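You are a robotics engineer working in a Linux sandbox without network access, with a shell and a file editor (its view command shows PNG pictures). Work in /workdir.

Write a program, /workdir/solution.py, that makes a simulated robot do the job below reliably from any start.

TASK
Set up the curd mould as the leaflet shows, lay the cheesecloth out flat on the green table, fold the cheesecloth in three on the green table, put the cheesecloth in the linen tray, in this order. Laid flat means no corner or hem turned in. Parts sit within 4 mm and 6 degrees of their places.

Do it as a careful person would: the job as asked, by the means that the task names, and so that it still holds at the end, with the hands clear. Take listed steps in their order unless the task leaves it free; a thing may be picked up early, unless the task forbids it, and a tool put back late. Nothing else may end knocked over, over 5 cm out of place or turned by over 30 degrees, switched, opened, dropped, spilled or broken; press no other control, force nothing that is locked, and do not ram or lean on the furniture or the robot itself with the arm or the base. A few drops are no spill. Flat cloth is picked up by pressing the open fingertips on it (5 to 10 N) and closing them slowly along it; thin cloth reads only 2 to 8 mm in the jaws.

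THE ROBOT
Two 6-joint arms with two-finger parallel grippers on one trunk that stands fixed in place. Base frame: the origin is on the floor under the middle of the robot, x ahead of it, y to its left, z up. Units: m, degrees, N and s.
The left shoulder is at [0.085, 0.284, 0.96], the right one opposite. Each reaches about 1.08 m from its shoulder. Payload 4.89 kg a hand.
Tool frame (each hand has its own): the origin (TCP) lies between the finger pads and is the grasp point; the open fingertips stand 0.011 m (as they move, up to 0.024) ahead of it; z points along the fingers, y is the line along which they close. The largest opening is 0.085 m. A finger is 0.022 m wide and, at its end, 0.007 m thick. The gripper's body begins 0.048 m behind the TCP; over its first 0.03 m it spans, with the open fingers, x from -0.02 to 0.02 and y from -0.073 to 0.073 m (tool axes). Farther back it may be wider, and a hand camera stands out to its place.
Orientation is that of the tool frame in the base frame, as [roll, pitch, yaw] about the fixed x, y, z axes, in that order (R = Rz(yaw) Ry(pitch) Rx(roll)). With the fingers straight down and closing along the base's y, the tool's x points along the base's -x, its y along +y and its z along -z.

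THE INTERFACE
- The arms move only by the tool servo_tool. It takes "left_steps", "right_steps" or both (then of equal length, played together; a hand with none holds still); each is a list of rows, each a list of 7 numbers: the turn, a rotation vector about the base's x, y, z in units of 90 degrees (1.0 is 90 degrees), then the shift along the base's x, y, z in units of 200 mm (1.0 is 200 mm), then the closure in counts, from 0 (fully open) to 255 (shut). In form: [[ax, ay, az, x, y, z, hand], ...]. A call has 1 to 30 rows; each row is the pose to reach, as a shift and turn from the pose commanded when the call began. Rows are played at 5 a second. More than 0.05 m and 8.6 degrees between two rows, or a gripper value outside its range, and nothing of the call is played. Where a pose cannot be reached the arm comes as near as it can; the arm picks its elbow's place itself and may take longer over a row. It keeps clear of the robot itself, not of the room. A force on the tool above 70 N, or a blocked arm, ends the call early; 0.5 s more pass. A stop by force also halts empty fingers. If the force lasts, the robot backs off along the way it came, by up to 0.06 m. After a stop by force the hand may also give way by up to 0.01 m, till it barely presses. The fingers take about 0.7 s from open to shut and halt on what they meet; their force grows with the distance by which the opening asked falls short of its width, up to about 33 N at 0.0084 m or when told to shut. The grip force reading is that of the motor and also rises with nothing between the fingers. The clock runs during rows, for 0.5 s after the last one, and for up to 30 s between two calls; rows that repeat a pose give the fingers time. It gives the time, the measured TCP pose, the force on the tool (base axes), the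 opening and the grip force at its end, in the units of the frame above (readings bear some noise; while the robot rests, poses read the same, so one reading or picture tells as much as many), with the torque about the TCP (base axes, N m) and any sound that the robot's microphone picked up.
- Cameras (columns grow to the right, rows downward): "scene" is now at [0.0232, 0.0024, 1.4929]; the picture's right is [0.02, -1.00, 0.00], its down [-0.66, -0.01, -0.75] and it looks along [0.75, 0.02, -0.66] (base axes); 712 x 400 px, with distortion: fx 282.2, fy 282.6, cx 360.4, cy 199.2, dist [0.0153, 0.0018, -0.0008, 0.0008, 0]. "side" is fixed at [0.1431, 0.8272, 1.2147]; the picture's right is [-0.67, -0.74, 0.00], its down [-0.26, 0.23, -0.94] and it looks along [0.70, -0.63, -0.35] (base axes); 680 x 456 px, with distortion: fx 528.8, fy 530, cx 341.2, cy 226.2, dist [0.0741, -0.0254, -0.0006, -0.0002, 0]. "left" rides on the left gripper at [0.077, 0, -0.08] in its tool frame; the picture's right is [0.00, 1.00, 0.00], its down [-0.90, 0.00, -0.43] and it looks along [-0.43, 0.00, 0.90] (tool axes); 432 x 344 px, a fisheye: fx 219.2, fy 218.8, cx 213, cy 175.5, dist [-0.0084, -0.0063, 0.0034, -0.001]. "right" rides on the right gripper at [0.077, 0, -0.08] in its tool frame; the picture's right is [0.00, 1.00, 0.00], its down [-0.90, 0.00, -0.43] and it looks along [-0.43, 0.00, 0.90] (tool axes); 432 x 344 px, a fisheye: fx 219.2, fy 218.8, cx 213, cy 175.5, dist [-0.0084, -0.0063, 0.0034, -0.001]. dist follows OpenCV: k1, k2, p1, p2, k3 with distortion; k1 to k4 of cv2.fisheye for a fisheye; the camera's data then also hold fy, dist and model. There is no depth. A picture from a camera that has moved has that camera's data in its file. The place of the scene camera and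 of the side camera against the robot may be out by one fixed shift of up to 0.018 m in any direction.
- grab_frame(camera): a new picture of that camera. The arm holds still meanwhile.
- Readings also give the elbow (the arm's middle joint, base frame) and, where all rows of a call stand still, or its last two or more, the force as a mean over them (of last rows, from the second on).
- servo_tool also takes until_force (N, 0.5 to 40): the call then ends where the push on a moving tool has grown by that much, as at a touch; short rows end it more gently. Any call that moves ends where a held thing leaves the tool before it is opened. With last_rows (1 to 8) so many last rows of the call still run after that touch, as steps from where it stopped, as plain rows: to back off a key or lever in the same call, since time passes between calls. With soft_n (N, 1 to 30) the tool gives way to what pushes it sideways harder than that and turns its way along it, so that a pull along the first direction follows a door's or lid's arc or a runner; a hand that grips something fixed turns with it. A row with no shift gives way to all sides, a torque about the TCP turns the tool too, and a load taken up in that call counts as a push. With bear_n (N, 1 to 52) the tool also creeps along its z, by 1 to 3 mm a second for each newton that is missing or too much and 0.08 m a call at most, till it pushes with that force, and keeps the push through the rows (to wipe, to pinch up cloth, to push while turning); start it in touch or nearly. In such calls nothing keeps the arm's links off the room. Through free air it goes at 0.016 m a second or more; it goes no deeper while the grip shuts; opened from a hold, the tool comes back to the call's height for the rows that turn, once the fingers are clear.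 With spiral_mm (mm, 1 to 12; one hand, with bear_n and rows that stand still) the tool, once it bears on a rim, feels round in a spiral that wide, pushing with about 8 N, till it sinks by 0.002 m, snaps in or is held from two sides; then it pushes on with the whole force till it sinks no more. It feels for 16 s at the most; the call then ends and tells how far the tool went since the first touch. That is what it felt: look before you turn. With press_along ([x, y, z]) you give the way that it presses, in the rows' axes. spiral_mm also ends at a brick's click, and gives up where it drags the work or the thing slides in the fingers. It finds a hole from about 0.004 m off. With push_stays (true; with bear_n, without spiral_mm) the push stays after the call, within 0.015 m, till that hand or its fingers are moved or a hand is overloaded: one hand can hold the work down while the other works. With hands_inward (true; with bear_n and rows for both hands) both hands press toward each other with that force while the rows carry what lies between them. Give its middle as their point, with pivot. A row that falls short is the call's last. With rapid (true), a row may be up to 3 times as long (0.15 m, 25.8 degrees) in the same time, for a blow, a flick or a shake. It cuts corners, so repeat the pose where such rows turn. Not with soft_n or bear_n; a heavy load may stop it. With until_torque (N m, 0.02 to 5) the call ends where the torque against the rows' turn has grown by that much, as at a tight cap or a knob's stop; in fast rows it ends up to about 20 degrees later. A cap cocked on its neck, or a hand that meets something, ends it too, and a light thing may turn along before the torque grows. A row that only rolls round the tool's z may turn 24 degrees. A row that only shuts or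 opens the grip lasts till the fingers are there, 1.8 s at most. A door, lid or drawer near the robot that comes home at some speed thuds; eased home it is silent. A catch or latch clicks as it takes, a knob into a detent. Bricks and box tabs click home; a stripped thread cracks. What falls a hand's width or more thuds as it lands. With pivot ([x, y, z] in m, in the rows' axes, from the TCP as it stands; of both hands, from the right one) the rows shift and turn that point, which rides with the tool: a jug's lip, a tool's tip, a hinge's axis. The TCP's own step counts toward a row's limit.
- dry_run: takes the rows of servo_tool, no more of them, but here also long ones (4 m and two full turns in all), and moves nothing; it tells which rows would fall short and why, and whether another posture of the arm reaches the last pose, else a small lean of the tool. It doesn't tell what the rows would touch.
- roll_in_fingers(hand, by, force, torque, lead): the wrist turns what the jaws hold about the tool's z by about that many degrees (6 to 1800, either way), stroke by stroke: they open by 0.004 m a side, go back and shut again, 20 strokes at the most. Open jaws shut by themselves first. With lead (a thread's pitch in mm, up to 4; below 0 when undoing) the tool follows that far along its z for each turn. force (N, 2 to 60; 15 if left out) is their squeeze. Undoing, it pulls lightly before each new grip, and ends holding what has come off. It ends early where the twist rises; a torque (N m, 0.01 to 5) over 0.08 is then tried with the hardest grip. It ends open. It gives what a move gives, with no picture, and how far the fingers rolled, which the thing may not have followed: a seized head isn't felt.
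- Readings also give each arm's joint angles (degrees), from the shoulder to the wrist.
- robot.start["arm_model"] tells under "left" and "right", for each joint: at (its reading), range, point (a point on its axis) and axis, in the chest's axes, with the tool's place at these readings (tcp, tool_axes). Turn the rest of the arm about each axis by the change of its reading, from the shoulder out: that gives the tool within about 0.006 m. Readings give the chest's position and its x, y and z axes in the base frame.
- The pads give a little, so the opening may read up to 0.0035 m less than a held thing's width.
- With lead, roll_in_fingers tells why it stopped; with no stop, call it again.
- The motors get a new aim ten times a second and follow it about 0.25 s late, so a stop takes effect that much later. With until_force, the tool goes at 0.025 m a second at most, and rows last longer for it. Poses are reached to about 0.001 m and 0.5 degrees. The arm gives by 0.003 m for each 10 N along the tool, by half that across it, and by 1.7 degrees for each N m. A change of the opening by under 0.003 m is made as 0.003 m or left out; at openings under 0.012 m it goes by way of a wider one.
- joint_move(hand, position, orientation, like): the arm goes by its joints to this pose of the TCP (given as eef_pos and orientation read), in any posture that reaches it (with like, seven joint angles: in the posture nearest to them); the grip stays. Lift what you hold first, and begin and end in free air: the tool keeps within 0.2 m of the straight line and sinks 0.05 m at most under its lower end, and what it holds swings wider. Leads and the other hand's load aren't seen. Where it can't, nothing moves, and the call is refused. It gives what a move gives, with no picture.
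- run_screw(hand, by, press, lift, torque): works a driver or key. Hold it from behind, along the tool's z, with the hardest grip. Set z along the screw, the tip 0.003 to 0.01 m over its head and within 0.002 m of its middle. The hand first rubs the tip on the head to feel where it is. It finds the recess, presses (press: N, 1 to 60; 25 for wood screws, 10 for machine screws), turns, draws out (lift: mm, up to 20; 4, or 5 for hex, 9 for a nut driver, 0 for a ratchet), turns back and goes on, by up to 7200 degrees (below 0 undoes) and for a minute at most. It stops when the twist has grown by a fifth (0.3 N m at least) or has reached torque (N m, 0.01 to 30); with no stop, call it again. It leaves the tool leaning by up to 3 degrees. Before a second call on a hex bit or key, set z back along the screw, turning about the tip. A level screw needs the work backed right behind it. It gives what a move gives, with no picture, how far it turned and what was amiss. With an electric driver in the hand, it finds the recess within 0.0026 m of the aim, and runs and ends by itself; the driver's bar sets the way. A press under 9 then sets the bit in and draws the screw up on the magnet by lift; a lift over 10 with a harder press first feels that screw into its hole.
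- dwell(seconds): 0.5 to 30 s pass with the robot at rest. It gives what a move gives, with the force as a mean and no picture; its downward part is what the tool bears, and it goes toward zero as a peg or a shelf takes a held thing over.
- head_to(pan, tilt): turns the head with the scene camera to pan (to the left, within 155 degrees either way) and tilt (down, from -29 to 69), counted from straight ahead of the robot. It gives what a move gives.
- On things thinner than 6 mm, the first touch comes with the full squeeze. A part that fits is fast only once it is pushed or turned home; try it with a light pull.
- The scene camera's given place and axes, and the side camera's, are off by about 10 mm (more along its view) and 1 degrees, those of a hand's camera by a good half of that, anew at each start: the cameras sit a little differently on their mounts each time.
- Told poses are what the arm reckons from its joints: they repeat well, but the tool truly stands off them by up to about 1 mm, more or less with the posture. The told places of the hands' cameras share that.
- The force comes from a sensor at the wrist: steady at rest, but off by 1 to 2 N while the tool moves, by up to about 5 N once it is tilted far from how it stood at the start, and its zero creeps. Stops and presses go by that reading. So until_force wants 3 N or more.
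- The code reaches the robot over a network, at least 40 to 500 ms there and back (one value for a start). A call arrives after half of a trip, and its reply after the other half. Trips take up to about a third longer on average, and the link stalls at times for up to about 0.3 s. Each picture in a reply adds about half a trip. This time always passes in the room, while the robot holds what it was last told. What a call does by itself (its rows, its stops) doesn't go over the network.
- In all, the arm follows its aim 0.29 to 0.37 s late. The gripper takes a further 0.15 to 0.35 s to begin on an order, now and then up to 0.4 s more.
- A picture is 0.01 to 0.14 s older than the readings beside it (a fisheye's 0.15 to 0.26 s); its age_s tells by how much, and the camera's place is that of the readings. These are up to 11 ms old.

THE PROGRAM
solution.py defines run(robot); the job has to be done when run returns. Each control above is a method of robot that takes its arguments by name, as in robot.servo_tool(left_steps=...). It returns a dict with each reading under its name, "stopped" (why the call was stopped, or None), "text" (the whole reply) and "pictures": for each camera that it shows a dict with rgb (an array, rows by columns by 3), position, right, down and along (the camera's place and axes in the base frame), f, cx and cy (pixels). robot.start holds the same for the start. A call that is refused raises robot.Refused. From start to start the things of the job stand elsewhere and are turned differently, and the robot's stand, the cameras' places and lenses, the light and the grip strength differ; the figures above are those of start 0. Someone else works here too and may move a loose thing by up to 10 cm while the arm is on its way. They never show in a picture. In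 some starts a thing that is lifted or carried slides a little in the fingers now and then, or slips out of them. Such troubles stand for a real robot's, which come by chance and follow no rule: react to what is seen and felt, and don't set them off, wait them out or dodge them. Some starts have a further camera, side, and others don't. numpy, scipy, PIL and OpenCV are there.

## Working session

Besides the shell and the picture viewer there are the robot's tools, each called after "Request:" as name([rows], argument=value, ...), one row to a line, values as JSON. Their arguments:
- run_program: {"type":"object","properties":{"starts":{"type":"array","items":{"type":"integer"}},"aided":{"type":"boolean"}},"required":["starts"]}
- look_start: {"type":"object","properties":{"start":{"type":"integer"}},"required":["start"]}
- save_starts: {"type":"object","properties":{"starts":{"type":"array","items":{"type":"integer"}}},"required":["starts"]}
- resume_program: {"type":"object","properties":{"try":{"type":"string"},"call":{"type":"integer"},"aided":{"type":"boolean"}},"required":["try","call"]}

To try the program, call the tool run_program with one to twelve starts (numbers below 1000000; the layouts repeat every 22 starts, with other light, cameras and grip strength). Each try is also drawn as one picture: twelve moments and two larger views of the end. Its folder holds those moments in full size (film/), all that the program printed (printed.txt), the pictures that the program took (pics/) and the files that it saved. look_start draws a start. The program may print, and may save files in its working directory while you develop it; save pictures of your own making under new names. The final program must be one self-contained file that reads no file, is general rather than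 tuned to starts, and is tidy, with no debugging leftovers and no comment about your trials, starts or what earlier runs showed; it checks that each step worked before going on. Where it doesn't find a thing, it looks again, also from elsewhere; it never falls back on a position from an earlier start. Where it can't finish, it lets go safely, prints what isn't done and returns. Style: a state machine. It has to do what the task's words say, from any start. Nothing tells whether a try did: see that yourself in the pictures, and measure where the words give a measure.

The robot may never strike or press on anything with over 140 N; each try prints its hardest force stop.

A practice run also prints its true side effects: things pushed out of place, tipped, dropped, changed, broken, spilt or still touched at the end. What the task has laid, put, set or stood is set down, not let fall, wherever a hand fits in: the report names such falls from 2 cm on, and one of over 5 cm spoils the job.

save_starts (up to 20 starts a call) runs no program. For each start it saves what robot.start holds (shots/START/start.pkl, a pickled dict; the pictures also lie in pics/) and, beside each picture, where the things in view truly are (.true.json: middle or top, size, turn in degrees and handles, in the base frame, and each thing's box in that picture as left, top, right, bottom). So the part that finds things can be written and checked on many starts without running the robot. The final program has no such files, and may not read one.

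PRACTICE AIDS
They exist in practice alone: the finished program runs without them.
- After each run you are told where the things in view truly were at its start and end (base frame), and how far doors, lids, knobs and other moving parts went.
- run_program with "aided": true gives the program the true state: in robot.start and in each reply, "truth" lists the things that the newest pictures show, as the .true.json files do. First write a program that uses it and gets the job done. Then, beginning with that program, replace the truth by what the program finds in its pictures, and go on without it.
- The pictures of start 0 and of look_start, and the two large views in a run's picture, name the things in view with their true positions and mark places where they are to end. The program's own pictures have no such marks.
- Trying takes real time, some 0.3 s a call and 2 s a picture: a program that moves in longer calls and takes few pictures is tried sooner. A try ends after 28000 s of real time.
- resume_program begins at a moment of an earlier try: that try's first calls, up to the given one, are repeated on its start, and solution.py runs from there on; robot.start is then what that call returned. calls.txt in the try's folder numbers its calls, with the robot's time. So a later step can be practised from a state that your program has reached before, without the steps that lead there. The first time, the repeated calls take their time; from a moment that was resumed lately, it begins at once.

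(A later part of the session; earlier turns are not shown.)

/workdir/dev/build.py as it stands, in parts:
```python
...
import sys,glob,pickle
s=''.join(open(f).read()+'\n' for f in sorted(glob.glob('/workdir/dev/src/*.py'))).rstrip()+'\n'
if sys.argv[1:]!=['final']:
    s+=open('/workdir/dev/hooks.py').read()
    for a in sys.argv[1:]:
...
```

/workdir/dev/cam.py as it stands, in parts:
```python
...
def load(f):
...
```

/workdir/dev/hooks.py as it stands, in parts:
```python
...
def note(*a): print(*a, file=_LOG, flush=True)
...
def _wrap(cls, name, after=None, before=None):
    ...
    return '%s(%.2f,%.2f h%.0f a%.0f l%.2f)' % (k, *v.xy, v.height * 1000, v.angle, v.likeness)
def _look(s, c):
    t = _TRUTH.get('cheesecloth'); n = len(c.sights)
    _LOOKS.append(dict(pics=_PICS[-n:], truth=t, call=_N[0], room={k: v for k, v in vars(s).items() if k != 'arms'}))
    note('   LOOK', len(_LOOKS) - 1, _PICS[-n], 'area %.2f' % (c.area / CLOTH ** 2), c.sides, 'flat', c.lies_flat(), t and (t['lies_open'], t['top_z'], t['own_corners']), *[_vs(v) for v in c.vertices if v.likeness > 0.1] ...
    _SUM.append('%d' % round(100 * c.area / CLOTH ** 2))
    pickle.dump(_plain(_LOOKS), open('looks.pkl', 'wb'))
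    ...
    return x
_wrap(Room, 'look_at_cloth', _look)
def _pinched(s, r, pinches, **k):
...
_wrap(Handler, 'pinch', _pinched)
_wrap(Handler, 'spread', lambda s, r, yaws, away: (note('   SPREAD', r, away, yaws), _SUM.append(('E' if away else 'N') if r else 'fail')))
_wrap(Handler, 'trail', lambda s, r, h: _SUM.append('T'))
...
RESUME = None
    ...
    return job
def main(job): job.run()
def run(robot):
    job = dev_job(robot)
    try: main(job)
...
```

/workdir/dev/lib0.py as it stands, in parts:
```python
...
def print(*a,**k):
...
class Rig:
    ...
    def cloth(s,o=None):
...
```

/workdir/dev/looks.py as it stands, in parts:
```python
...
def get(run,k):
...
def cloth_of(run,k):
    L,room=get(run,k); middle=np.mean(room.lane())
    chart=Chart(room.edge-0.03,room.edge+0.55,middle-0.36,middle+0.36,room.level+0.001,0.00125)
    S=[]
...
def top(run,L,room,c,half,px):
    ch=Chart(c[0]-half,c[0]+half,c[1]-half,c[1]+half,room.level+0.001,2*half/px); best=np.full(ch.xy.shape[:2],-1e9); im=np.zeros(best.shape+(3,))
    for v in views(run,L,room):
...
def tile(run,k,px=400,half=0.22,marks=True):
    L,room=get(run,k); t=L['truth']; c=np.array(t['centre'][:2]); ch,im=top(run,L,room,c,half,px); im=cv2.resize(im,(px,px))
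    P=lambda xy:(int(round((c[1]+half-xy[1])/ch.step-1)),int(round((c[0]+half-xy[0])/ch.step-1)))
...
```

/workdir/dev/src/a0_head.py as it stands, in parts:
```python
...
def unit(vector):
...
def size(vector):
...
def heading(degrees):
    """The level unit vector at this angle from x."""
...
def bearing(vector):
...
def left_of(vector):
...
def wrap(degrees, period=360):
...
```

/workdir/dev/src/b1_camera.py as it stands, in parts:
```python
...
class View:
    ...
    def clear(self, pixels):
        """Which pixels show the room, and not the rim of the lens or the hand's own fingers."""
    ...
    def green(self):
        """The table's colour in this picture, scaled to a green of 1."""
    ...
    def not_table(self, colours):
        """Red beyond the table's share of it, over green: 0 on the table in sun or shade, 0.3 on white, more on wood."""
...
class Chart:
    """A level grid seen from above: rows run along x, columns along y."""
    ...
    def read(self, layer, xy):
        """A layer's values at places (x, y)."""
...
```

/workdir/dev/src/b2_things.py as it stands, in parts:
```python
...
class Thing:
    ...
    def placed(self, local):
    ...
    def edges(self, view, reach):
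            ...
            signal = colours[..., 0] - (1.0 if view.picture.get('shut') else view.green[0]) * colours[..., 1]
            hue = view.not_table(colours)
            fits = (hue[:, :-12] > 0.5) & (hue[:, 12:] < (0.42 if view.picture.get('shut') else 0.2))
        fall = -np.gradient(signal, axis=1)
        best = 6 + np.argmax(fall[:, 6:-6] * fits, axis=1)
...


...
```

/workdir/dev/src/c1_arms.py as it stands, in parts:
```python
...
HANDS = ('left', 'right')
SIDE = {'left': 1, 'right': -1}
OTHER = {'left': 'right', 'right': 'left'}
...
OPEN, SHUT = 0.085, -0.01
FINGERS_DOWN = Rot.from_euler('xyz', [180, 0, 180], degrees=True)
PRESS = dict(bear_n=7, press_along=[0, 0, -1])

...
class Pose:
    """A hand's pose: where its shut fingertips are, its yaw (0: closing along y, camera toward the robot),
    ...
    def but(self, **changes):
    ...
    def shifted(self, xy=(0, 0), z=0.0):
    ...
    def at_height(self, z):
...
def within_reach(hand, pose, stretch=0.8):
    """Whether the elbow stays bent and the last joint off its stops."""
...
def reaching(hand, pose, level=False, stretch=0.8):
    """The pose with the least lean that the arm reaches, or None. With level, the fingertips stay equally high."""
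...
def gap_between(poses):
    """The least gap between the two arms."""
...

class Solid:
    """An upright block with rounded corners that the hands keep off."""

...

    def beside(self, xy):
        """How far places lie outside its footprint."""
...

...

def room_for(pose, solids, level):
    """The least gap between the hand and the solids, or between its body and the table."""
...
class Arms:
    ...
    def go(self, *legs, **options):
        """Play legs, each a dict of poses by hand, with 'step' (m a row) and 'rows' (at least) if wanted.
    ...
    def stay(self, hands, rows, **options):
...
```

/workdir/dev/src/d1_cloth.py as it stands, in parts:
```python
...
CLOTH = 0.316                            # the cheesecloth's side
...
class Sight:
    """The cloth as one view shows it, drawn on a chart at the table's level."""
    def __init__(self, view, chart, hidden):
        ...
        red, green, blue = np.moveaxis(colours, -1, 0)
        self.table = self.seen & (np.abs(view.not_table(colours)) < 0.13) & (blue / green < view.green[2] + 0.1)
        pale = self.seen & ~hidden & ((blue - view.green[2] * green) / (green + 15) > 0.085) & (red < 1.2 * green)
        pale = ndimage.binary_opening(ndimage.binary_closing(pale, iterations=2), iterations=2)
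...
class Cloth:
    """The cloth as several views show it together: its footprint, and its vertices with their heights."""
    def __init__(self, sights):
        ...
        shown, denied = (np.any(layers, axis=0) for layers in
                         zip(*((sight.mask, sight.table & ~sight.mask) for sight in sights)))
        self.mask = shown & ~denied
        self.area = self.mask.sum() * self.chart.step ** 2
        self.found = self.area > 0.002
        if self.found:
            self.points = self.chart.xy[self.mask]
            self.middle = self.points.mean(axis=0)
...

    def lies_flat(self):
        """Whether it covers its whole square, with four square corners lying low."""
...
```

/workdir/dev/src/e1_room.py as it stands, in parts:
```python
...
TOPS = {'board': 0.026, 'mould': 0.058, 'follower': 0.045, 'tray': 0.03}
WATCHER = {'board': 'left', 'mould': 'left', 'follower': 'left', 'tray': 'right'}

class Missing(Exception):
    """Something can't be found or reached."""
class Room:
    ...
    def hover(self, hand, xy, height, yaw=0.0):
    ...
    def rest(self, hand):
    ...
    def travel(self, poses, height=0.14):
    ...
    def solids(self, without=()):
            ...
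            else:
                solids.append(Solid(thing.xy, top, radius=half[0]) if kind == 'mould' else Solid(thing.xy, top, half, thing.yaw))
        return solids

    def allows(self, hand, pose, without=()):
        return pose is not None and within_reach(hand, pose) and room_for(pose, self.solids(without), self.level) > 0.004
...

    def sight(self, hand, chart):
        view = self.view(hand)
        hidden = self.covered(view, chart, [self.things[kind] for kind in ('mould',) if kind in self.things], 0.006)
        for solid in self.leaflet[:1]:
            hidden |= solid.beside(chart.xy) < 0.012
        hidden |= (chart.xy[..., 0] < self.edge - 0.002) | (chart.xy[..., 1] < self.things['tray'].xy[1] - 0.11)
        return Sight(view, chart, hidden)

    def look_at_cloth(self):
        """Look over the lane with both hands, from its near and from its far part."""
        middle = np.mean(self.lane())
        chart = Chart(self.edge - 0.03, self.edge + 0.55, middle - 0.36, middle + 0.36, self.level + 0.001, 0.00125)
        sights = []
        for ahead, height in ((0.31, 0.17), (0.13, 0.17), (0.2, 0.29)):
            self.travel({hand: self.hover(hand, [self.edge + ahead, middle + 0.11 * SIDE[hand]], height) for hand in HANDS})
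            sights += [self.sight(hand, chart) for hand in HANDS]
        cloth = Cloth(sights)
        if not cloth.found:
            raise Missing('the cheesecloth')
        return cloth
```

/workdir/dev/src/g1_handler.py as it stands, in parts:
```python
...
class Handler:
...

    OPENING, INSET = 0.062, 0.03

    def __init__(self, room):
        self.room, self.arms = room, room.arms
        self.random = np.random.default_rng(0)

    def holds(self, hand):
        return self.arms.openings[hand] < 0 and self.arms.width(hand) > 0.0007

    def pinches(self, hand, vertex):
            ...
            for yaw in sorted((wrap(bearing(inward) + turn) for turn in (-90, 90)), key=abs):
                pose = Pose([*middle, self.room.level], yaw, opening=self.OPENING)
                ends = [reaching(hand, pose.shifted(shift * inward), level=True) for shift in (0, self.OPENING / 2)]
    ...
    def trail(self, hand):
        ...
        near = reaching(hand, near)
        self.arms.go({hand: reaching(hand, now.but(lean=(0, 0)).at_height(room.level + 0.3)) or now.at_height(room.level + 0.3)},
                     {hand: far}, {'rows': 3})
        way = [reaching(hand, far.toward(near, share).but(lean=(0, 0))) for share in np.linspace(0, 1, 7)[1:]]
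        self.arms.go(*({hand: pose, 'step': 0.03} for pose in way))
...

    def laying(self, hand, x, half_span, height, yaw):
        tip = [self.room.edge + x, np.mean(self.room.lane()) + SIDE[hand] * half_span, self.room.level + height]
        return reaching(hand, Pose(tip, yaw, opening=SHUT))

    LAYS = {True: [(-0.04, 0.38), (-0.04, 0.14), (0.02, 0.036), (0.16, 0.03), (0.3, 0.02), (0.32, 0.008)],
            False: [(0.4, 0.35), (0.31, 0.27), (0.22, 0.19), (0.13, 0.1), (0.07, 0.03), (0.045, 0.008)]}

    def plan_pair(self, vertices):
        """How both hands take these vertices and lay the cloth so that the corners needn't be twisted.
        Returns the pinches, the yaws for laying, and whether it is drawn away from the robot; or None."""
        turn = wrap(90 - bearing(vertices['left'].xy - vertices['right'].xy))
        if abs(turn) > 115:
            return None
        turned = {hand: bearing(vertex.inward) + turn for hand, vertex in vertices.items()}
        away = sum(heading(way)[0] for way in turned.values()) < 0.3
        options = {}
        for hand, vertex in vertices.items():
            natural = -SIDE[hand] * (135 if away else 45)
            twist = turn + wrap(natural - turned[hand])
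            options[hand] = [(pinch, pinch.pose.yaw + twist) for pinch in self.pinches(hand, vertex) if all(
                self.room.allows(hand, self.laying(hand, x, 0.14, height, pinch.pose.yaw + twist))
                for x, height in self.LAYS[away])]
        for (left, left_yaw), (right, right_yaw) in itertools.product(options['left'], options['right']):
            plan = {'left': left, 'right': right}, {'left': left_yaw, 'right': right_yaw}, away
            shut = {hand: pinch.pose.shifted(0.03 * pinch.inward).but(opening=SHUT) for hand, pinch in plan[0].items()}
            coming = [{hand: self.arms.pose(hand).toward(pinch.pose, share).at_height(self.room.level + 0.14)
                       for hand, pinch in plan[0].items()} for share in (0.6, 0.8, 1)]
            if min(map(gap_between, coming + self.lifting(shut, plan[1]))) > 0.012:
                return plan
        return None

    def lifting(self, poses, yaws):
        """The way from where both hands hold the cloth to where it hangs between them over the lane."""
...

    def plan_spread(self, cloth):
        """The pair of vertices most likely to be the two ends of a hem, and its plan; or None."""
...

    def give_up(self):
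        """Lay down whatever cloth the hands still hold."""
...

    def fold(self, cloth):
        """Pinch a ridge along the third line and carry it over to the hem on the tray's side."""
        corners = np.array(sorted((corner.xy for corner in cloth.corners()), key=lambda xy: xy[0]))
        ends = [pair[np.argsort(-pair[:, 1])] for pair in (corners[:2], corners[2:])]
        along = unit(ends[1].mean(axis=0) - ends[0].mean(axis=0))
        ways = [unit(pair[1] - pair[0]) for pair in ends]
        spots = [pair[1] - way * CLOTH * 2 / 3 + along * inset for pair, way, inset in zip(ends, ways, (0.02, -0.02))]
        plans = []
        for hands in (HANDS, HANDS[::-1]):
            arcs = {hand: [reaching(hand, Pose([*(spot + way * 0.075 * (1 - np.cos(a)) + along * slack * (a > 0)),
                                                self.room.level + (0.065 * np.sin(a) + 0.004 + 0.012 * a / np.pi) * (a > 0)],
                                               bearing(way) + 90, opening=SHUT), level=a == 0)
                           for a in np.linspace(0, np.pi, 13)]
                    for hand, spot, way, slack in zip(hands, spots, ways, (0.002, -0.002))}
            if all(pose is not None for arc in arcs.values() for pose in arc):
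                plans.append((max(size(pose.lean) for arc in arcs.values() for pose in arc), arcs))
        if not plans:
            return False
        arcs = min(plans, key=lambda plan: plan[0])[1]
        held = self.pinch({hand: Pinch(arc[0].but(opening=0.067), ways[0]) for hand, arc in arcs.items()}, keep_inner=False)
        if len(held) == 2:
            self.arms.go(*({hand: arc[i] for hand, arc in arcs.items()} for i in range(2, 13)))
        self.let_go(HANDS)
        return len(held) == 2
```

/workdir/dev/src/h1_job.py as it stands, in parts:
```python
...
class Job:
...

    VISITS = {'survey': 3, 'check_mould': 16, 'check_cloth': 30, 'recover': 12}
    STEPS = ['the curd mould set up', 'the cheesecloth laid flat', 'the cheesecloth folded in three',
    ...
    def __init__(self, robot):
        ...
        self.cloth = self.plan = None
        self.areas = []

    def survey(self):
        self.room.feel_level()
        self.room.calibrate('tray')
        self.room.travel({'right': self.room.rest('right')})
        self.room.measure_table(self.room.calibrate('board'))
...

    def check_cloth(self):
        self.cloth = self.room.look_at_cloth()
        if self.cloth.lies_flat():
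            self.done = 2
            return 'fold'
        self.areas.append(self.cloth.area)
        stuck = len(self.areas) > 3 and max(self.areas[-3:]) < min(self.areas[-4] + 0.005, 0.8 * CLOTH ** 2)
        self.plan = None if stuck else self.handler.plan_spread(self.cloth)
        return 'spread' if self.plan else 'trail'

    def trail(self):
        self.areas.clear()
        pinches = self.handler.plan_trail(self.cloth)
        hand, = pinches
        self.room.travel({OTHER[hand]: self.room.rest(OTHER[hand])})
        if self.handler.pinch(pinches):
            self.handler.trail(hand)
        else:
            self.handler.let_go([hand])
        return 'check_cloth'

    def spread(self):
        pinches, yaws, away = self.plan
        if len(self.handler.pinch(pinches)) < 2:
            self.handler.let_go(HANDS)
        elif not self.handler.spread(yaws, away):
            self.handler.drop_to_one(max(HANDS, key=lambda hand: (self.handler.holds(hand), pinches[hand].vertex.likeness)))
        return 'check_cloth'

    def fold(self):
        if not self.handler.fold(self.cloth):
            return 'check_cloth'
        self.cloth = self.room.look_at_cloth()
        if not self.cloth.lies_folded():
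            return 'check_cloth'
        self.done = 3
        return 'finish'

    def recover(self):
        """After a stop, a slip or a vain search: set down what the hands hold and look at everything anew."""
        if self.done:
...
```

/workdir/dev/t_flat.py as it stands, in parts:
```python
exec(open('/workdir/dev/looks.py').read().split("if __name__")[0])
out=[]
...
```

View /workdir/v/a.png

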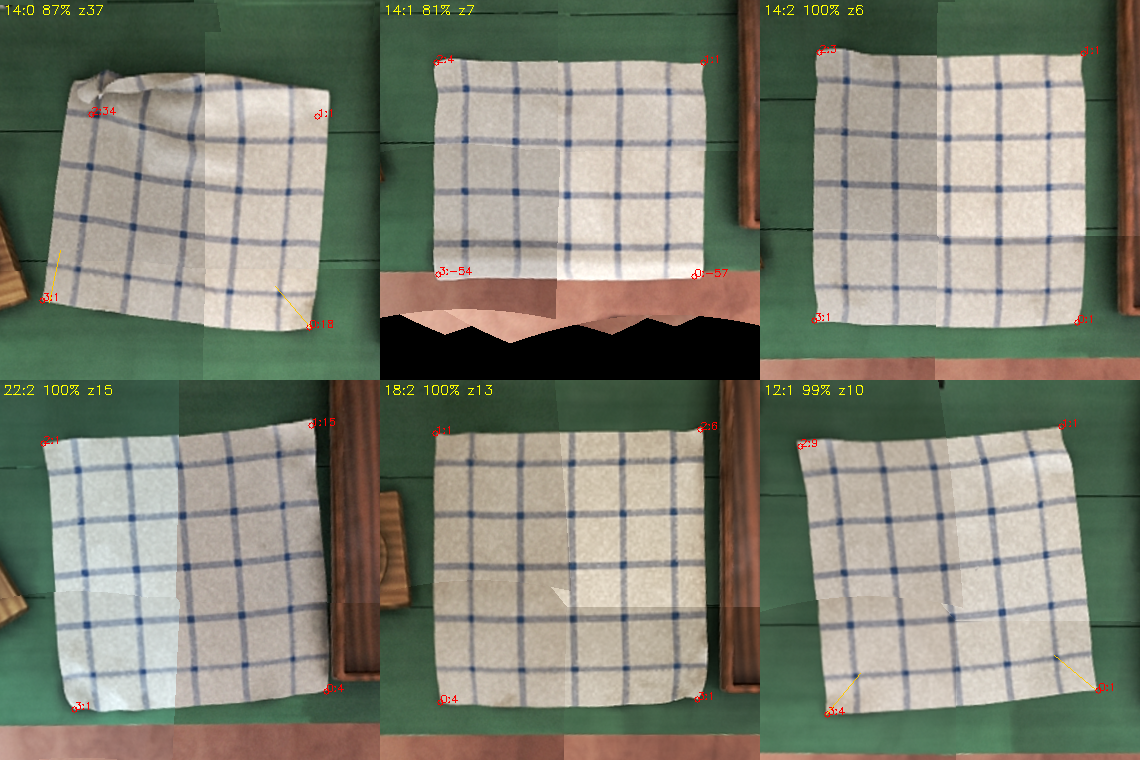

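```bash
cd /workdir; cp -r dev/src dev/src_v1; cat > /tmp/t.py <<'E'
exec(open('/workdir/dev/load.py').read())
for ty in (-0.1,-0.05,0.0,0.2):
    cy=ty-0.35
    walls=[Solid([0.825,cy+s*0.101],0.77,(0.2,0.004)) for s in (1,-1)]+[Solid([0.825+s*0.196,cy],0.77,(0.004,0.105)) for s in (1,-1)]
    for off,z in ((0.02,0.01),(-0.02,0.06),(0.04,0.01)):
        out=[]
        for yaw in (0,-180):
            p=Pose([0.685,cy+off,0.746+z],yaw,opening=SHUT)
            a=reaching('left',p)
            b=next((q for l in range(0,70,2) if within_reach('left',q:=p.but(lean=(0,-l)))),None)
            for q in (a,b):
                r=reaching('right',Pose([0.955,cy+off,0.746+z],0,opening=SHUT))
                out.append('none' if q is None else 'lean %2.0f room %.3f gap %.3f'%(size(q.lean),room_for(q,walls,0.74),gap_between({'left':q,'right':r})))
        print(ty,off,' | '.join(out),'R',size(r.lean))
E
python /tmp/t.py
```

```text
-0.1 0.02 lean 40 room 0.003 gap 0.131 | none | lean 40 room 0.003 gap 0.107 | none R 0.0
-0.1 -0.02 none | none | none | none R 0.0
-0.1 0.04 lean 34 room 0.016 gap 0.115 | lean 48 room 0.002 gap 0.128 | lean 34 room 0.016 gap 0.098 | lean 48 room 0.002 gap 0.090 R 0.0
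-0.05 0.02 lean 26 room 0.024 gap 0.094 | lean 36 room 0.005 gap 0.093 | lean 26 room 0.024 gap 0.087 | lean 36 room 0.005 gap 0.076 R 0.0
-0.05 -0.02 lean 36 room 0.054 gap 0.108 | lean 52 room 0.028 gap 0.138 | lean 36 room 0.054 gap 0.101 | lean 52 room 0.028 gap 0.095 R 0.0
-0.05 0.04 lean 22 room 0.024 gap 0.085 | lean 30 room 0.015 gap 0.077 | lean 22 room 0.024 gap 0.083 | lean 30 room 0.015 gap 0.070 R 0.0
0.0 0.02 lean 16 room 0.036 gap 0.071 | lean 22 room 0.025 gap 0.059 | lean 16 room 0.036 gap 0.071 | lean 22 room 0.025 gap 0.059 R 0.0
0.0 -0.02 lean 24 room 0.056 gap 0.082 | lean 32 room 0.057 gap 0.082 | lean 24 room 0.056 gap 0.082 | lean 32 room 0.057 gap 0.072 R 0.0
0.0 0.04 lean 12 room 0.031 gap 0.063 | lean 16 room 0.026 gap 0.047 | lean 12 room 0.031 gap 0.063 | lean 16 room 0.026 gap 0.047 R 0.0
0.2 0.02 lean  0 room 0.041 gap 0.003 | lean  0 room 0.041 gap 0.003 | lean  0 room 0.041 gap 0.003 | lean  0 room 0.041 gap 0.003 R 7.9999999999914975
0.2 -0.02 lean  0 room 0.060 gap 0.007 | lean  0 room 0.060 gap 0.007 | lean  0 room 0.060 gap 0.007 | lean  0 room 0.060 gap 0.007 R 5.999999999993544
0.2 0.04 lean  0 room 0.038 gap -0.002 | lean  0 room 0.038 gap -0.002 | lean  0 room 0.038 gap -0.002 | lean  0 room 0.038 gap -0.002 R 9.999999999989443
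```

```bash
cd /workdir; python - <<'E'
import re
def sub(f,a,b,n=1):
    s=open('dev/src/'+f).read(); assert s.count(a)>=1,(f,a); open('dev/src/'+f,'w').write(s.replace(a,b,n))
def cut(f,a,b,new):
    s=open('dev/src/'+f).read(); i=s.index(a); j=s.index(b,i) if b else len(s); open('dev/src/'+f,'w').write(s[:i]+new+s[j:])

# ---- cloth
sub('d1_cloth.py',"""        self.table = self.seen & (np.abs(view.not_table(colours)) < 0.13) & (blue / green < view.green[2] + 0.1)
""","""        hue = view.not_table(colours)
        self.bare = self.seen & ((np.abs(hue) < 0.13) | (hue > 0.7)) & (blue / green < view.green[2] + 0.1)
""")
sub('d1_cloth.py',"sight.table & ~sight.mask","sight.bare & ~sight.mask")
sub('d1_cloth.py',"""        self.area = self.mask.sum() * self.chart.step ** 2
        self.found = self.area > 0.002
""","""        self.area = self.mask.sum() * self.chart.step ** 2
        self.share = self.area / CLOTH ** 2
        self.found = self.area > 0.002
""")
cut('d1_cloth.py',"    def lies_flat(self):",None,'''    def hem(self, far):
        """The two corners of its near or far side, by the hand on whose side they lie."""
        corners = sorted(self.corners(), key=lambda corner: corner.xy[0], reverse=far)[:2]
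        return dict(zip(HANDS, sorted(corners, key=lambda corner: -corner.xy[1])))

    def frame(self):
        """The middle of the box round it, the box's axis that points most ahead, and its length and width."""
        sides = sorted(self.box[1:3] - self.box[:2], key=lambda side: -abs(unit(side)[0]))
        return self.box.mean(axis=0), unit(sides[0]) * np.sign(sides[0][0]), *size(np.array(sides))

    def is_sheet(self, share):
        """Whether it is four-sided and shows at least this share of its square."""
        return self.share > share and self.area > 0.72 * self.sides.prod()

    def lies_flat(self):
        """Whether it covers its whole square, out to four pointed corners."""
        places = np.array([corner.xy for corner in self.corners()])
        rings = self.chart.read(self.mask, places[:, None] + 0.035 * heading(np.arange(0, 360, 3)))
        return (self.share > 0.95 and 360 * rings.mean(axis=1).max() < 128
                and size(places - np.roll(places, 1, axis=0)).min() > CLOTH - 0.024
                and size(places - np.roll(places, 2, axis=0)).min() > 1.414 * CLOTH - 0.027)

    def lies_folded(self):
        """Whether it is a tidy strip, a third as wide as it is long."""
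        return (abs(self.sides.min() - CLOTH / 3) < 0.025 and abs(self.sides.max() - CLOTH) < 0.03
                and self.area > 0.8 * self.sides.prod())
''')

# ---- room
sub('e1_room.py',"""WATCHER = ""","""TRAY_INSIDE, TRAY_FLOOR = np.array([0.192, 0.097]), 0.006     # half its inner length and width; its floor's height
WATCHER = """)
sub('e1_room.py',"""            else:
                solids.append(Solid(thing.xy, top, radius=half[0]) if kind == 'mould' else Solid(thing.xy, top, half, thing.yaw))
        return solids
""","""            elif kind == 'tray':
                solids += [Solid(thing.placed([*(side * way * (half + TRAY_INSIDE) / 2), 0])[:2], top,
                                 np.where(way, (half - TRAY_INSIDE) / 2, half), thing.yaw)
                           for way in np.eye(2) for side in (-1, 1)]
            else:
                solids.append(Solid(thing.xy, top, radius=half[0]) if kind == 'mould' else Solid(thing.xy, top, half, thing.yaw))
        return solids

    def inside_tray(self, xy):
        \"\"\"How far places lie within the tray's rim.\"\"\"
        tray = self.things['tray']
        return -Solid(tray.xy, 0.0, TRAY_INSIDE, tray.yaw).beside(xy)

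    def floor(self, xy):
        return self.level + TRAY_FLOOR * (self.inside_tray(xy) > 0)

    def on_free_table(self, cloth):
        \"\"\"Whether the cloth stays behind the table's edge and off the things on it.\"\"\"
        return (cloth.points[:, 0].min() > self.edge + 0.008 and self.inside_tray(cloth.middle) < 0
                and min(solid.beside(cloth.points).min() for solid in self.solids()) > 0)
""")
cut('e1_room.py',"    def sight(self, hand, chart):",None,'''    def sight(self, hand, chart):
        view = self.view(hand)
        hidden = self.covered(view, chart, [self.things[kind] for kind in ('mould',) if kind in self.things], 0.006)
        for solid in self.leaflet[:1]:
            hidden |= solid.beside(chart.xy) < 0.012
        hidden |= (chart.xy[..., 0] < self.edge - 0.002) | (chart.xy[..., 1] < self.things['tray'].xy[1] - 0.14)
        return Sight(view, chart, hidden)

    def look_from(self, stations, y, z):
        """The cloth as the hands see it from stations (a place for each hand, and a height), charted round y."""
        chart = Chart(self.edge - 0.03, self.edge + 0.55, y - 0.36, y + 0.36, z + 0.001, 0.00125)
        sights = []
        for places, height in stations:
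            self.travel({hand: self.hover(hand, xy, height) for hand, xy in places.items()})
            sights += [self.sight(hand, chart) for hand in places]
        return Cloth(sights)

    def look_along(self, y):
        """Look at the table with both hands, from its far and from its near part."""
        return self.look_from([({hand: [self.edge + ahead, y + 0.11 * SIDE[hand]] for hand in HANDS}, height)
                               for ahead, height in ((0.31, 0.17), (0.13, 0.17), (0.2, 0.29))], y, self.level)

    def look_in_tray(self):
        self.travel({'left': self.rest('left')})
        tray = self.things['tray']
        return self.look_from([({'right': tray.xy + offset}, height) for offset, height in
                               (([0.1, 0.04], 0.18), ([-0.08, -0.04], 0.18), ([0, 0], 0.29))],
                              tray.xy[1], self.level + TRAY_FLOOR)

    def look_at_cloth(self):
        """Look for the cloth in the lane, then in the tray, then round the board."""
        for look in (lambda: self.look_along(np.mean(self.lane())), self.look_in_tray,
                     lambda: self.look_along(self.lane()[1])):
            if (cloth := look()).found:
                return cloth
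        raise Missing('the cheesecloth')

    def still_there(self, kind, picture):
        thing = self.things[kind]
        again = self.refit(thing, picture)
        return again.seen > 0.35 and size(again.xy - thing.xy) < 0.008
''')

# ---- arms
sub('c1_arms.py','''class Solid:''','''def kept_apart(poses):
    """The poses, with the nearer hand leaning away from the other as far as the arms need; or None."""
    near, far = sorted(HANDS, key=lambda hand: poses[hand].tip[0])
    way = unit((poses[far].tip - poses[near].tip)[:2])
    for lean in range(0, 26, 2):
        leaned = {near: poses[near].but(lean=poses[near].lean + lean * way), far: poses[far]}
        if gap_between(leaned) > 0.014:
            return leaned
    return None


class Solid:''')

# ---- handler
f='g1_handler.py'
sub(f,"self.arms.width(hand) > 0.0007","self.arms.width(hand) > 0.001")
sub(f,"pose = Pose([*middle, self.room.level], yaw, opening=self.OPENING)","pose = Pose([*middle, self.room.floor(middle)], yaw, opening=self.OPENING)")
sub(f,"""        self.arms.go({hand: reaching(hand, now.but(lean=(0, 0)).at_height(room.level + 0.3)) or now.at_height(room.level + 0.3)},
                     {hand: far}, {'rows': 3})
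""","""        rise = [reaching(hand, now.but(lean=(0, 0)).at_height(z)) for z in np.linspace(now.tip[2], high, 4)[1:]]
        self.arms.go(*({hand: pose} for pose in rise if pose), {hand: far}, {'rows': 3})
""")
cut(f,"    def laying(self, hand","    def lifting(self",'''    def laying(self, hand, x, half_span, height, yaw):
        tip = [self.room.edge + x, np.mean(self.room.lane()) + SIDE[hand] * half_span, self.room.level + height]
        return reaching(hand, Pose(tip, yaw, opening=SHUT))

    def plan_pair(self, vertices, overhang=False):
        """How both hands take these vertices and lay the cloth so that the corners needn't be twisted.
        Returns the pinches, the yaws for laying and the name of the lay; or None."""
        turn = wrap(90 - bearing(vertices['left'].xy - vertices['right'].xy))
        if abs(turn) > 115:
            return None
        turned = {hand: bearing(vertex.inward) + turn for hand, vertex in vertices.items()}
        lay = 'away' if sum(heading(way)[0] for way in turned.values()) < 0.3 else 'over' if overhang else 'near'
        options = {}
        for hand, vertex in vertices.items():
            natural = -SIDE[hand] * (135 if lay == 'away' else 45)
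            twist = turn + wrap(natural - turned[hand])
            options[hand] = [(pinch, pinch.pose.yaw + twist) for pinch in self.pinches(hand, vertex) if all(
                self.room.allows(hand, self.laying(hand, x, 0.13, height, pinch.pose.yaw + twist))
                for x, height in self.LAYS[lay])]
        for (left, left_yaw), (right, right_yaw) in itertools.product(options['left'], options['right']):
            plan = {'left': left, 'right': right}, {'left': left_yaw, 'right': right_yaw}, lay
            shut = {hand: pinch.pose.shifted(0.03 * pinch.inward).but(opening=SHUT) for hand, pinch in plan[0].items()}
            coming = [{hand: self.arms.pose(hand).toward(pinch.pose, share).at_height(self.room.level + 0.14)
                       for hand, pinch in plan[0].items()} for share in (0.6, 0.8, 1)]
            if min(map(gap_between, coming + self.lifting(shut, plan[1]))) > 0.012:
                return plan
        return None

''')
sub(f,"""    OPENING, INSET = 0.062, 0.03
""","""    OPENING, INSET = 0.062, 0.03
    LAYS = {        # the fingertips' way, as distance behind the table's edge and height, when both hands lay the cloth
        'away': [(-0.04, 0.38), (-0.04, 0.14), (0.02, 0.036), (0.16, 0.03), (0.3, 0.02), (0.32, 0.008)],
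        'near': [(0.4, 0.35), (0.31, 0.27), (0.22, 0.19), (0.13, 0.1), (0.07, 0.03), (0.045, 0.008)],
        'over': [(0.43, 0.34), (0.41, 0.25), (0.35, 0.19), (0.22, 0.11), (0.06, 0.04), (-0.005, 0.02), (-0.012, 0.004)],
    }
""")
cut(f,"    def plan_spread(self","    def give_up(self",'''    def plan_spread(self, cloth, far_first):
        """The pair of vertices most likely to be the two ends of a hem, and its plan; or None.
        A sheet is taken by a side; its near side is laid over the table's edge, where its corners hang out."""
        ranked = []
        if cloth.is_sheet(0.66):
            for far in (far_first, not far_first):
                ends = cloth.hem(far)
                if size(ends['left'].xy - ends['right'].xy) > 0.2 and (plan := self.plan_pair(ends, overhang=True)):
                    return plan
        if cloth.is_sheet(0.5):
            corners = cloth.corners()
            for ends in zip(corners, corners[1:] + corners[:1]):
                left, right = sorted(ends, key=lambda corner: -corner.xy[1])
                ranked.append((1 + size(left.xy - right.xy) + 0.1 * (left.likeness + right.likeness)
                               + self.random.uniform(0, 0.03), left, right))
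        for left, right in itertools.permutations(cloth.vertices, 2):
            span = size(left.xy - right.xy)
            if 0.14 < span < CLOTH + 0.012 and max(left.likeness, right.likeness) > 0.25:
                line = unit(right.xy - left.xy)
                facing = max(arm @ line for arm in left.arms) + max(-arm @ line for arm in right.arms)
                merit = (left.likeness + 0.1) * (right.likeness + 0.1) * (0.2 + span) * (2.2 + facing)
                outward = left_of(line) @ (left.inward + right.inward) < 0.3
                ranked.append((merit * (1.0 if outward else 0.7) * self.random.uniform(0.85, 1), left, right))
        for _, left, right in sorted(ranked, key=lambda entry: -entry[0])[:12]:
            if plan := self.plan_pair({'left': left, 'right': right}):
                return plan
        return None

    def spread(self, yaws, lay):
        """Lift the cloth with both hands, draw it taut and lay it along the lane. Returns whether it was laid."""
        self.arms.go(*self.lifting({hand: self.arms.pose(hand) for hand in HANDS}, yaws)[1:], {'rows': 2})
        if not all(map(self.holds, HANDS)):
            return False
        apart = {hand: self.laying(hand, 0.17, 0.165, 0.38, yaws[hand]) for hand in HANDS}
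        self.arms.go({**apart, 'step': 0.004}, until_force=3)
        if not all(map(self.holds, HANDS)):
            return False
        half = min((self.arms.pose('left').tip - self.arms.pose('right').tip)[1], np.ptp(self.room.lane()) - 0.06) / 2 - 0.002
        legs = [{hand: self.laying(hand, x, half, height, yaws[hand]) for hand in HANDS} for x, height in self.LAYS[lay]]
        self.arms.go(*legs[:2], *({**leg, 'step': 0.03} for leg in legs[2:-1]), {**legs[-1], 'step': 0.01})
        self.let_go(HANDS, {hand: heading(SIDE[hand] * (45 if lay == 'away' else 135)) for hand in HANDS})
        return True

    def slide(self, cloth):
        """Press lightly within its far corners and draw the sheet to the middle of the lane, square to the table."""
        room = self.room
        middle, along, length, _ = cloth.frame()
        starts, aims = {}, {}
        for hand, corner in cloth.hem(far=True).items():
            spot = corner.xy + 0.064 * corner.inward
            ahead, aside = (spot - middle) @ along - length / 2, (spot - middle) @ left_of(along)
            starts[hand], aims[hand] = (reaching(hand, Pose([*xy, room.level], opening=0.04), level=True) for xy in
                                        (spot, [room.edge + CLOTH + 0.03 + ahead, np.mean(room.lane()) + aside]))
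        if not all(room.allows(hand, poses[hand]) for hand in HANDS for poses in (starts, aims)) or gap_between(starts) < 0.012:
            return
        room.travel({hand: pose.shifted(z=0.05) for hand, pose in starts.items()})
        self.arms.go({hand: pose.shifted(z=0.006) for hand, pose in starts.items()})
        self.arms.stay(HANDS, 5, **STROKE)
        self.arms.go({**{hand: aims[hand].at_height(self.arms.pose(hand).tip[2]) for hand in HANDS}, 'step': 0.012}, **STROKE)
        self.arms.go({hand: self.arms.pose(hand).shifted(z=0.06) for hand in HANDS})

''')
sub('c1_arms.py',"PRESS = dict(bear_n=7, press_along=[0, 0, -1])","PRESS, STROKE = (dict(bear_n=force, press_along=[0, 0, -1]) for force in (7, 3))")
cut(f,"    def fold(self, cloth):",None,'''    def fold(self, cloth):
        """Pinch up a ridge along the third line and carry it over toward the hem on the tray's side.
        The cloth under it doubles back, and lies in three layers. Returns whether both hands had the ridge."""
        hems = [cloth.hem(far) for far in (False, True)]
        along = unit(sum(corner.xy for corner in hems[1].values()) - sum(corner.xy for corner in hems[0].values()))
        ways = [unit(hem['right'].xy - hem['left'].xy) for hem in hems]
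        spots = [hem['right'].xy - way * CLOTH * 2 / 3 + along * inset for hem, way, inset in zip(hems, ways, (0.02, -0.02))]
        plans = []
        for hands in (HANDS, HANDS[::-1]):
            arc = [{hand: reaching(hand, Pose([*(spot + way * 0.075 * (1 - np.cos(a)) + along * slack * (a > 0)),
                                               self.room.level + (0.065 * np.sin(a) + 0.004 + 0.012 * a / np.pi) * (a > 0)],
                                              bearing(way) + 90, opening=SHUT), level=a == 0)
                    for hand, spot, way, slack in zip(hands, spots, ways, (0.002, -0.002))} for a in np.linspace(0, np.pi, 13)]
            if all(None not in poses.values() for poses in arc) and None not in (arc := [kept_apart(poses) for poses in arc]):
                plans.append(arc)
        if not plans:
            raise Missing('a way to fold the cheesecloth')
        arc = min(plans, key=lambda arc: max(size(pose.lean) for poses in arc for pose in poses.values()))
        held = self.pinch({hand: Pinch(pose.but(opening=0.067), ways[0]) for hand, pose in arc[0].items()}, keep_inner=False)
        if len(held) == 2:
            self.arms.go(*arc[2:])
        self.let_go(HANDS)
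        return len(held) == 2

    def take_strip(self, cloth):
        """Pinch the folded strip's left edge near both ends. Returns whether both hands hold it."""
        middle, along, length, width = cloth.frame()
        self.span = length - 0.045
        inward = -left_of(along)
        poses = {hand: reaching(hand, Pose([*(middle - SIDE[hand] * self.span / 2 * along + inward * (STRIP_IN - width / 2)),
                                            self.room.level], bearing(along), opening=STRIP_OPEN), level=True) for hand in HANDS}
        if None in poses.values() or not (poses := kept_apart(poses)):
            raise Missing('a way to take the folded cheesecloth')
        return len(self.pinch({hand: Pinch(pose, inward) for hand, pose in poses.items()})) == 2

    def over_tray(self, aside, height, lean):
        """Both hands over the tray, so far to the left of its middle, with the fingers leaning to the right."""
        tray = self.room.things['tray']
        along = heading(wrap(tray.yaw, 180))
        poses = {}
        for hand in HANDS:
            for shift in np.arange(aside, 0.08, 0.005):
                xy = tray.xy + (-SIDE[hand] * self.span / 2 - 0.008) * along + shift * left_of(along)
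                pose = reaching(hand, Pose([*xy, self.room.level + TRAY_FLOOR + height], bearing(along), -lean * left_of(along), SHUT))
                if pose is not None and size(pose.lean) < 46:
                    poses[hand] = pose
                    break
            else:
                raise Missing('a way to reach the tray')
        return kept_apart(poses) or poses

    def lay_in_tray(self):
        """Carry the strip over the rim and lay it down from right to left, so that it falls on its side."""
        way = [self.over_tray(*station) for station in STOW]
        self.arms.go({**{hand: self.arms.pose(hand).at_height(self.room.level + 0.15) for hand in HANDS}, 'step': 0.025},
                     {**way[0], 'step': 0.03}, {'rows': 2}, *({**poses, 'step': 0.01} for poses in way[1:]))
        opened = {hand: self.arms.pose(hand).but(opening=0.03) for hand in HANDS}
        opened = {hand: pose.shifted(z=0.015 * np.sin(np.radians(size(pose.lean)))) for hand, pose in opened.items()}
        self.arms.go({**opened, 'rows': 4}, {'rows': 2},
                     {**{hand: pose.but(tip=pose.tip - 0.04 * pose.along) for hand, pose in opened.items()}, 'step': 0.01},
                     {hand: pose.but(tip=pose.tip - 0.04 * pose.along).shifted(z=0.08) for hand, pose in opened.items()})


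STRIP_OPEN, STRIP_IN = 0.056, 0.016
STOW = [(-0.02, 0.14, 25), (-0.02, 0.065, 25), (0.015, 0.03, 25), (0.035, 0.012, 25)]
''')

# ---- job
f='h1_job.py'
cut(f,"    VISITS = ","    STEPS = ","    VISITS = {'survey': 3, 'check_mould': 24, 'check_cloth': 50, 'recover': 15}\n")
sub(f,"        self.areas = []\n","        self.shares, self.moves = [], []     # how open the cloth lay at each look, and what was done to it\n")
sub(f,"""    def survey(self):
""","""    def survey(self):
        starts = {hand: self.arms.pose(hand) for hand in HANDS}
        self.arms.go({hand: pose.shifted([0, np.clip(pose.tip[1], -0.42, 0.42) - pose.tip[1]]) for hand, pose in starts.items()})
""")
cut(f,"    def check_cloth(self):","    def recover(self):",'''    def check_cloth(self):
        self.done = 1
        self.cloth = cloth = self.room.look_at_cloth()
        if self.room.on_free_table(cloth):
            if cloth.lies_flat():
                self.done = 2
                return 'fold'
        elif cloth.is_sheet(0.55) and self.moves[-1:] != ['slide']:
            return 'slide'
        self.shares.append(cloth.share)
        lays = [move for move in self.moves if move != 'slide']
        stuck = len(self.shares) > 3 and max(self.shares[-3:]) < min(self.shares[-4] + 0.05, 0.8)
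        self.plan = None if stuck else self.handler.plan_spread(cloth, far_first=lays[-2:] == ['over', 'over'])
        return 'spread' if self.plan else 'trail'

    def trail(self):
        self.shares.clear()
        self.moves.append('trail')
        pinches = self.handler.plan_trail(self.cloth)
        hand, = pinches
        self.room.travel({OTHER[hand]: self.room.rest(OTHER[hand])})
        if self.handler.pinch(pinches):
            self.handler.trail(hand)
        else:
            self.handler.let_go([hand])
        return 'check_cloth'

    def spread(self):
        pinches, yaws, lay = self.plan
        self.moves.append(lay)
        if len(self.handler.pinch(pinches)) < 2:
            self.handler.let_go(HANDS)
        elif not self.handler.spread(yaws, lay):
            self.handler.give_up()
        return 'check_cloth'

    def slide(self):
        self.moves.append('slide')
        self.handler.slide(self.cloth)
        return 'check_cloth'

    def fold(self):
        self.shares.clear()
        self.moves.append('fold')
        return 'check_fold' if self.handler.fold(self.cloth) else 'check_cloth'

    def check_fold(self):
        self.cloth = self.room.look_at_cloth()
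        if not self.cloth.lies_folded():
            return 'check_cloth'
        self.done = 3
        return 'stow'

    def stow(self):
        if not self.room.still_there('tray', self.cloth.sights[-1].view.picture):
            self.room.travel({'left': self.room.rest('left')})
            self.room.find('tray')
        if not self.handler.take_strip(self.cloth):
            self.handler.let_go(HANDS)
            return 'check_fold'
        self.handler.lay_in_tray()
        return 'check_tray'

    def check_tray(self):
        self.cloth = self.room.look_in_tray()
        if not (self.cloth.found and self.cloth.lies_folded() and self.room.inside_tray(self.cloth.points).min() > -0.002):
            return 'check_cloth'
        self.done = 4
        return 'finish'

''')

# ---- hooks
h=open('dev/hooks.py').read()
h=h.replace("""_wrap(Room, 'look_at_cloth', _look)""","""_wrap(Room, 'look_from', _look)""")
h=h.replace("def _look(s, c):\n","def _look(s, c, stations, y, z):\n    if not c.found: note('   NOTHING'); return\n")
h=h.replace("truth=t, call=_N[0],","truth=t, call=_N[0], y=float(y), z=float(z),")
h=h.replace("c.sides, 'flat', c.lies_flat(),","c.sides, 'fill %.2f' % (c.area / c.sides.prod()), 'flat', c.lies_flat(), 'folded', c.lies_folded(),")
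h=h.replace("_SUM.append('%d' % round(100 * c.area / CLOTH ** 2))","_SUM.append('%d' % round(100 * c.share) + ('(%dx%d)' % tuple(sorted(c.sides * 1000)) if _SUM and _SUM[-1] in ('F', 'S') else ''))")
h=h.replace("""lambda s, r, yaws, away: (note('   SPREAD', r, away, yaws), _SUM.append(('E' if away else 'N') if r else 'fail')))""","""lambda s, r, yaws, lay: (note('   SPREAD', r, lay), _SUM.append({'away': 'E', 'near': 'N', 'over': 'O'}[lay] if r else 'fail')))
_wrap(Handler, 'slide', lambda s, r, c: _SUM.append('>'))
_wrap(Handler, 'fold', lambda s, r, c: _SUM.append('F'))
_wrap(Handler, 'lay_in_tray', lambda s, r, *a: _SUM.append('S'))
_wrap(Job, 'recover', before=lambda s: _SUM.append('!'))""")
h=h.replace("def main(job): job.run()","def main(job):\n    if RESUME: job.done = 1\n    job.run('check_cloth' if RESUME else 'survey')")
open('dev/hooks.py','w').write(h)
l=open('dev/looks.py').read()
l=l.replace("_wrap(Room, 'look_at_cloth'","_wrap(Room, 'look_from'").replace("middle=np.mean(room.lane())","middle=L.get('y',np.mean(room.lane()))").replace("middle+0.36,room.level+0.001","middle+0.36,L.get('z',room.level)+0.001").replace("c[1]+half,room.level+0.001,2*half/px","c[1]+half,L.get('z',room.level)+0.001,2*half/px")
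l=l.replace("t=L['truth']; c=np.array(t['centre'][:2]);","t=L['truth'] or dict(centre=cloth_of(run,k)[2].middle,own_corners=[],lies_open=0,top_z=0.74); c=np.array(t['centre'][:2]);")
open('dev/looks.py','w').write(l)
E
cat > dev/x5.py <<'E'
def main(job):
    job.done = 1
    job.check_cloth(); job.fold(); job.check_fold(); job.stow(); job.check_tray(); job.finish()
E
python dev/build.py x5.py 024_start12:1 027_start14:2
```

```text
024_start12 call 89
027_start14 call 131
```

Request:
resume_program(try="024_start12", call=89, aided=true)

```text
start 12: the program ran to its end; ended at 218 s after 27 calls; force stops 0; side effects: none; picture: runs/030_start12/film.png
truly, at the start (base frame, m): draining board middle [0.868, 0.191, 0.753], turned 169.0 degrees; white curd mould middle [0.681, 0.229, 0.769], turned -74.0 degrees; wooden follower middle [0.771, 0.368, 0.762], turned -155.0 degrees; cheesecloth middle [0.822, -0.112, 0.758], its own corners [[0.761, -0.142, 0.741], [0.81, -0.218, 0.741], [0.831, -0.026, 0.761], [0.809, -0.027, 0.741]], 22% lying open; green table top [0.875, -0.1, 0.74], turned -90.0 degrees; cheese tray top [0.825, -0.45, 0.746], turned -90.0 degrees
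truly, at the end (base frame, m): draining board middle [0.868, 0.191, 0.753], turned 169.0 degrees; white curd mould middle [0.867, 0.191, 0.787], turned -72.0 degrees; wooden follower middle [0.868, 0.192, 0.818], turned -154.0 degrees; cheesecloth middle [0.798, -0.178, 0.743], its own corners [[0.651, -0.259, 0.741], [0.96, -0.212, 0.741], [0.953, -0.125, 0.76], [0.642, -0.139, 0.745]], 38% lying open; green table top [0.875, -0.1, 0.74], turned -90.0 degrees; cheese tray top [0.825, -0.45, 0.746], turned -90.0 degrees; linen tray middle [0.825, -0.45, 0.755], turned -90.0 degrees
97 [+ +] F 36(121x327) EXC Blocked('out of reach') | done 3 real 403
```

```bash
cd /workdir; cat runs/030_start12/log.txt | cut -c1-330; python dev/looks.py 030_start12: 500 2
```

```text
== check_cloth
#90 t=170 r=297 n6  L [0.885, -0.0009, 0.9334] F[0.0, 0.8, 0.9] w0.0830 g0 R [0.8899, -0.2236, 0.9339] F[-0.6, 0.1, 0.4] w0.0853 g0 
#93 t=173 r=302 n7  L [0.7104, -0.0042, 0.9347] F[1.4, 0.5, 0.4] w0.0830 g0 R [0.7103, -0.2233, 0.9338] F[-0.3, 0.0, 0.6] w0.0853 g0 
#96 t=176 r=307 n6  L [0.7797, -0.0031, 1.0537] F[0.9, -0.2, 0.3] w0.0830 g0 R [0.7795, -0.224, 1.055] F[-0.3, -0.1, -0.4] w0.0853 g0 
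   LOOK 0 115_left.png area 0.97 [0.324 0.316] fill 0.95 flat True folded False (0.99, 0.75, [[0.65, -0.282, 0.741], [0.956, -0.24, 0.741], [0.932, 0.063, 0.749], [0.622, 0.031, 0.744]]) c2(0.93,0.06 h8 a86 l0.87) c0(0.65,-0.28 h0 a86 l0.88) c3(0.62,0.03 h0 a90 l0.83) c1(0.95,-0.24 h0 a100 l0.34)
== fold
#99 t=181 r=313 n10  L [0.6492, -0.0675, 0.8345] F[0.6, 0.4, 1.4] w0.0660 g0 R [0.9166, -0.0291, 0.8333] F[-0.1, -0.4, 0.5] w0.0663 g0 
#100 t=183 r=314 n3  L [0.6499, -0.0666, 0.7758] F[0.8, 0.8, 0.8] w0.0660 g0 R [0.9164, -0.0291, 0.7763] F[0.3, 0.0, 0.3] w0.0663 g0 
#101 t=184 r=316 n5 bear_n L [0.6498, -0.0665, 0.7667] F[-0.2, 0.6, 1.1] w0.0660 g0 R [0.9167, -0.0291, 0.7612] F[0.5, 0.8, 0.3] w0.0663 g0 
#102 t=186 r=320 n5 bear_n L [0.6496, -0.0666, 0.7594] F[0.7, 1.0, 3.7] w0.0660 g1 R [0.9168, -0.029, 0.7602] F[-1.4, 0.1, 7.9] w0.0666 g2 
#103 t=197 r=356 n10 bear_n L [0.6505, -0.0666, 0.766] F[1.1, -0.6, 6.7] w0.0085 g2 R [0.917, -0.0287, 0.767] F[0.0, 1.8, 6.1] w0.0024 g17 
#104 t=199 r=363 n4  L [0.65, -0.0664, 0.7876] F[0.5, 0.5, 1.4] w0.0020 g14 R [0.9163, -0.03, 0.7878] F[0.1, -0.2, -0.4] w0.0024 g18 
   PINCH ['left', 'right'] left [ 0.652 -0.066] yaw 5 lean 6  right [ 0.92  -0.029] yaw 3 lean 10 
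#105 t=202 r=373 n11  L [0.6671, -0.216, 0.7804] F[1.1, 0.0, 1.1] w0.0020 g14 R [0.9271, -0.1799, 0.7815] F[-0.8, -1.0, 4.2] w0.0024 g17 
#106 t=206 r=383 n9  L [0.6672, -0.2156, 0.8706] F[0.5, 0.4, 0.4] w0.0551 g0 R [0.9263, -0.1792, 0.87] F[0.1, 0.5, 0.0] w0.0544 g0 
== check_fold
#107 t=208 r=386 n10  L [0.8857, -0.0017, 0.9333] F[0.6, 0.6, 0.9] w0.0853 g0 R [0.8906, -0.2235, 0.934] F[-0.1, 0.5, 0.1] w0.0847 g0 
#110 t=212 r=393 n7  L [0.7094, -0.0036, 0.9334] F[0.8, 0.3, 0.5] w0.0853 g0 R [0.7097, -0.2233, 0.9345] F[-0.1, 0.3, 0.2] w0.0853 g0 
#113 t=215 r=398 n6  L [0.7806, -0.0035, 1.0543] F[0.8, 0.6, 0.7] w0.0853 g0 R [0.7802, -0.2239, 1.054] F[-0.2, 0.7, -0.4] w0.0847 g0 
   LOOK 1 136_left.png area 0.36 [0.328 0.122] fill 0.91 flat False folded True (0.38, 0.763, [[0.651, -0.259, 0.741], [0.96, -0.212, 0.741], [0.953, -0.125, 0.76], [0.642, -0.139, 0.745]]) c1(0.95,-0.21 h6 a93 l0.36) c2(0.95,-0.12 h20 a96 l0.34) c0(0.65,-0.26 h0 a87 l0.28) c3(0.63,-0.14 h0 a93 l0.22)
== stow
   refit 143_right.png tray err [0.3 3.4 0.4] tilt 0.0/0 seen 0.96
#116 t=218 r=403 n9  L [0.6934, -0.1063, 0.95] F[0.7, 0.1, 1.4] w0.0605 g0 R [0.9075, -0.1359, 0.9286] F[-0.3, 0.3, 0.3] w0.0609 g0  row 6 (row 6: the arm would meet the other arm; short by 0.033 m and 1.0 degrees)
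Traceback (most recent call last):
  File "solution.py", line 1501, in run
    try: main(job)
         ~~~~^^^^^
  File "solution.py", line 1508, in main
    job.check_cloth(); job.fold(); job.check_fold(); job.stow(); job.check_tray(); job.finish()
                                                     ~~~~~~~~^^
  File "solution.py", line 1437, in g
    r = f(s, *a, **k)
  File "solution.py", line 1360, in stow
    if not self.handler.take_strip(self.cloth):
           ~~~~~~~~~~~~~~~~~~~~~~~^^^^^^^^^^^^
  File "solution.py", line 1226, in take_strip
    return len(self.pinch({hand: Pinch(pose, inward) for hand, pose in poses.items()})) == 2
               ~~~~~~~~~~^^^^^^^^^^^^^^^^^^^^^^^^^^^^^^^^^^^^^^^^^^^^^^^^^^^^^^^^^^^^^
  File "solution.py", line 1437, in g
    r = f(s, *a, **k)
  File "solution.py", line 1021, in pinch
    self.room.travel({hand: pose.shifted(z=0.07) for hand, pose in poses.items()})
    ~~~~~~~~~~~~~~~~^^^^^^^^^^^^^^^^^^^^^^^^^^^^^^^^^^^^^^^^^^^^^^^^^^^^^^^^^^^^^^
  File "solution.py", line 676, in travel
    self.arms.go(*legs, poses)
    ~~~~~~~~~~~~^^^^^^^^^^^^^^
  File "solution.py", line 437, in go
    if self.play(path[first:first + 30], options):
       ~~~~~~~~~^^^^^^^^^^^^^^^^^^^^^^^^^^^^^^^^^
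  File "solution.py", line 459, in play
    raise Blocked(self.reading['stopped'] or 'out of reach')
<run_path>.Blocked: out of reach

SUM 97 [+ +] F 36(121x327) EXC Blocked('out of reach')
```

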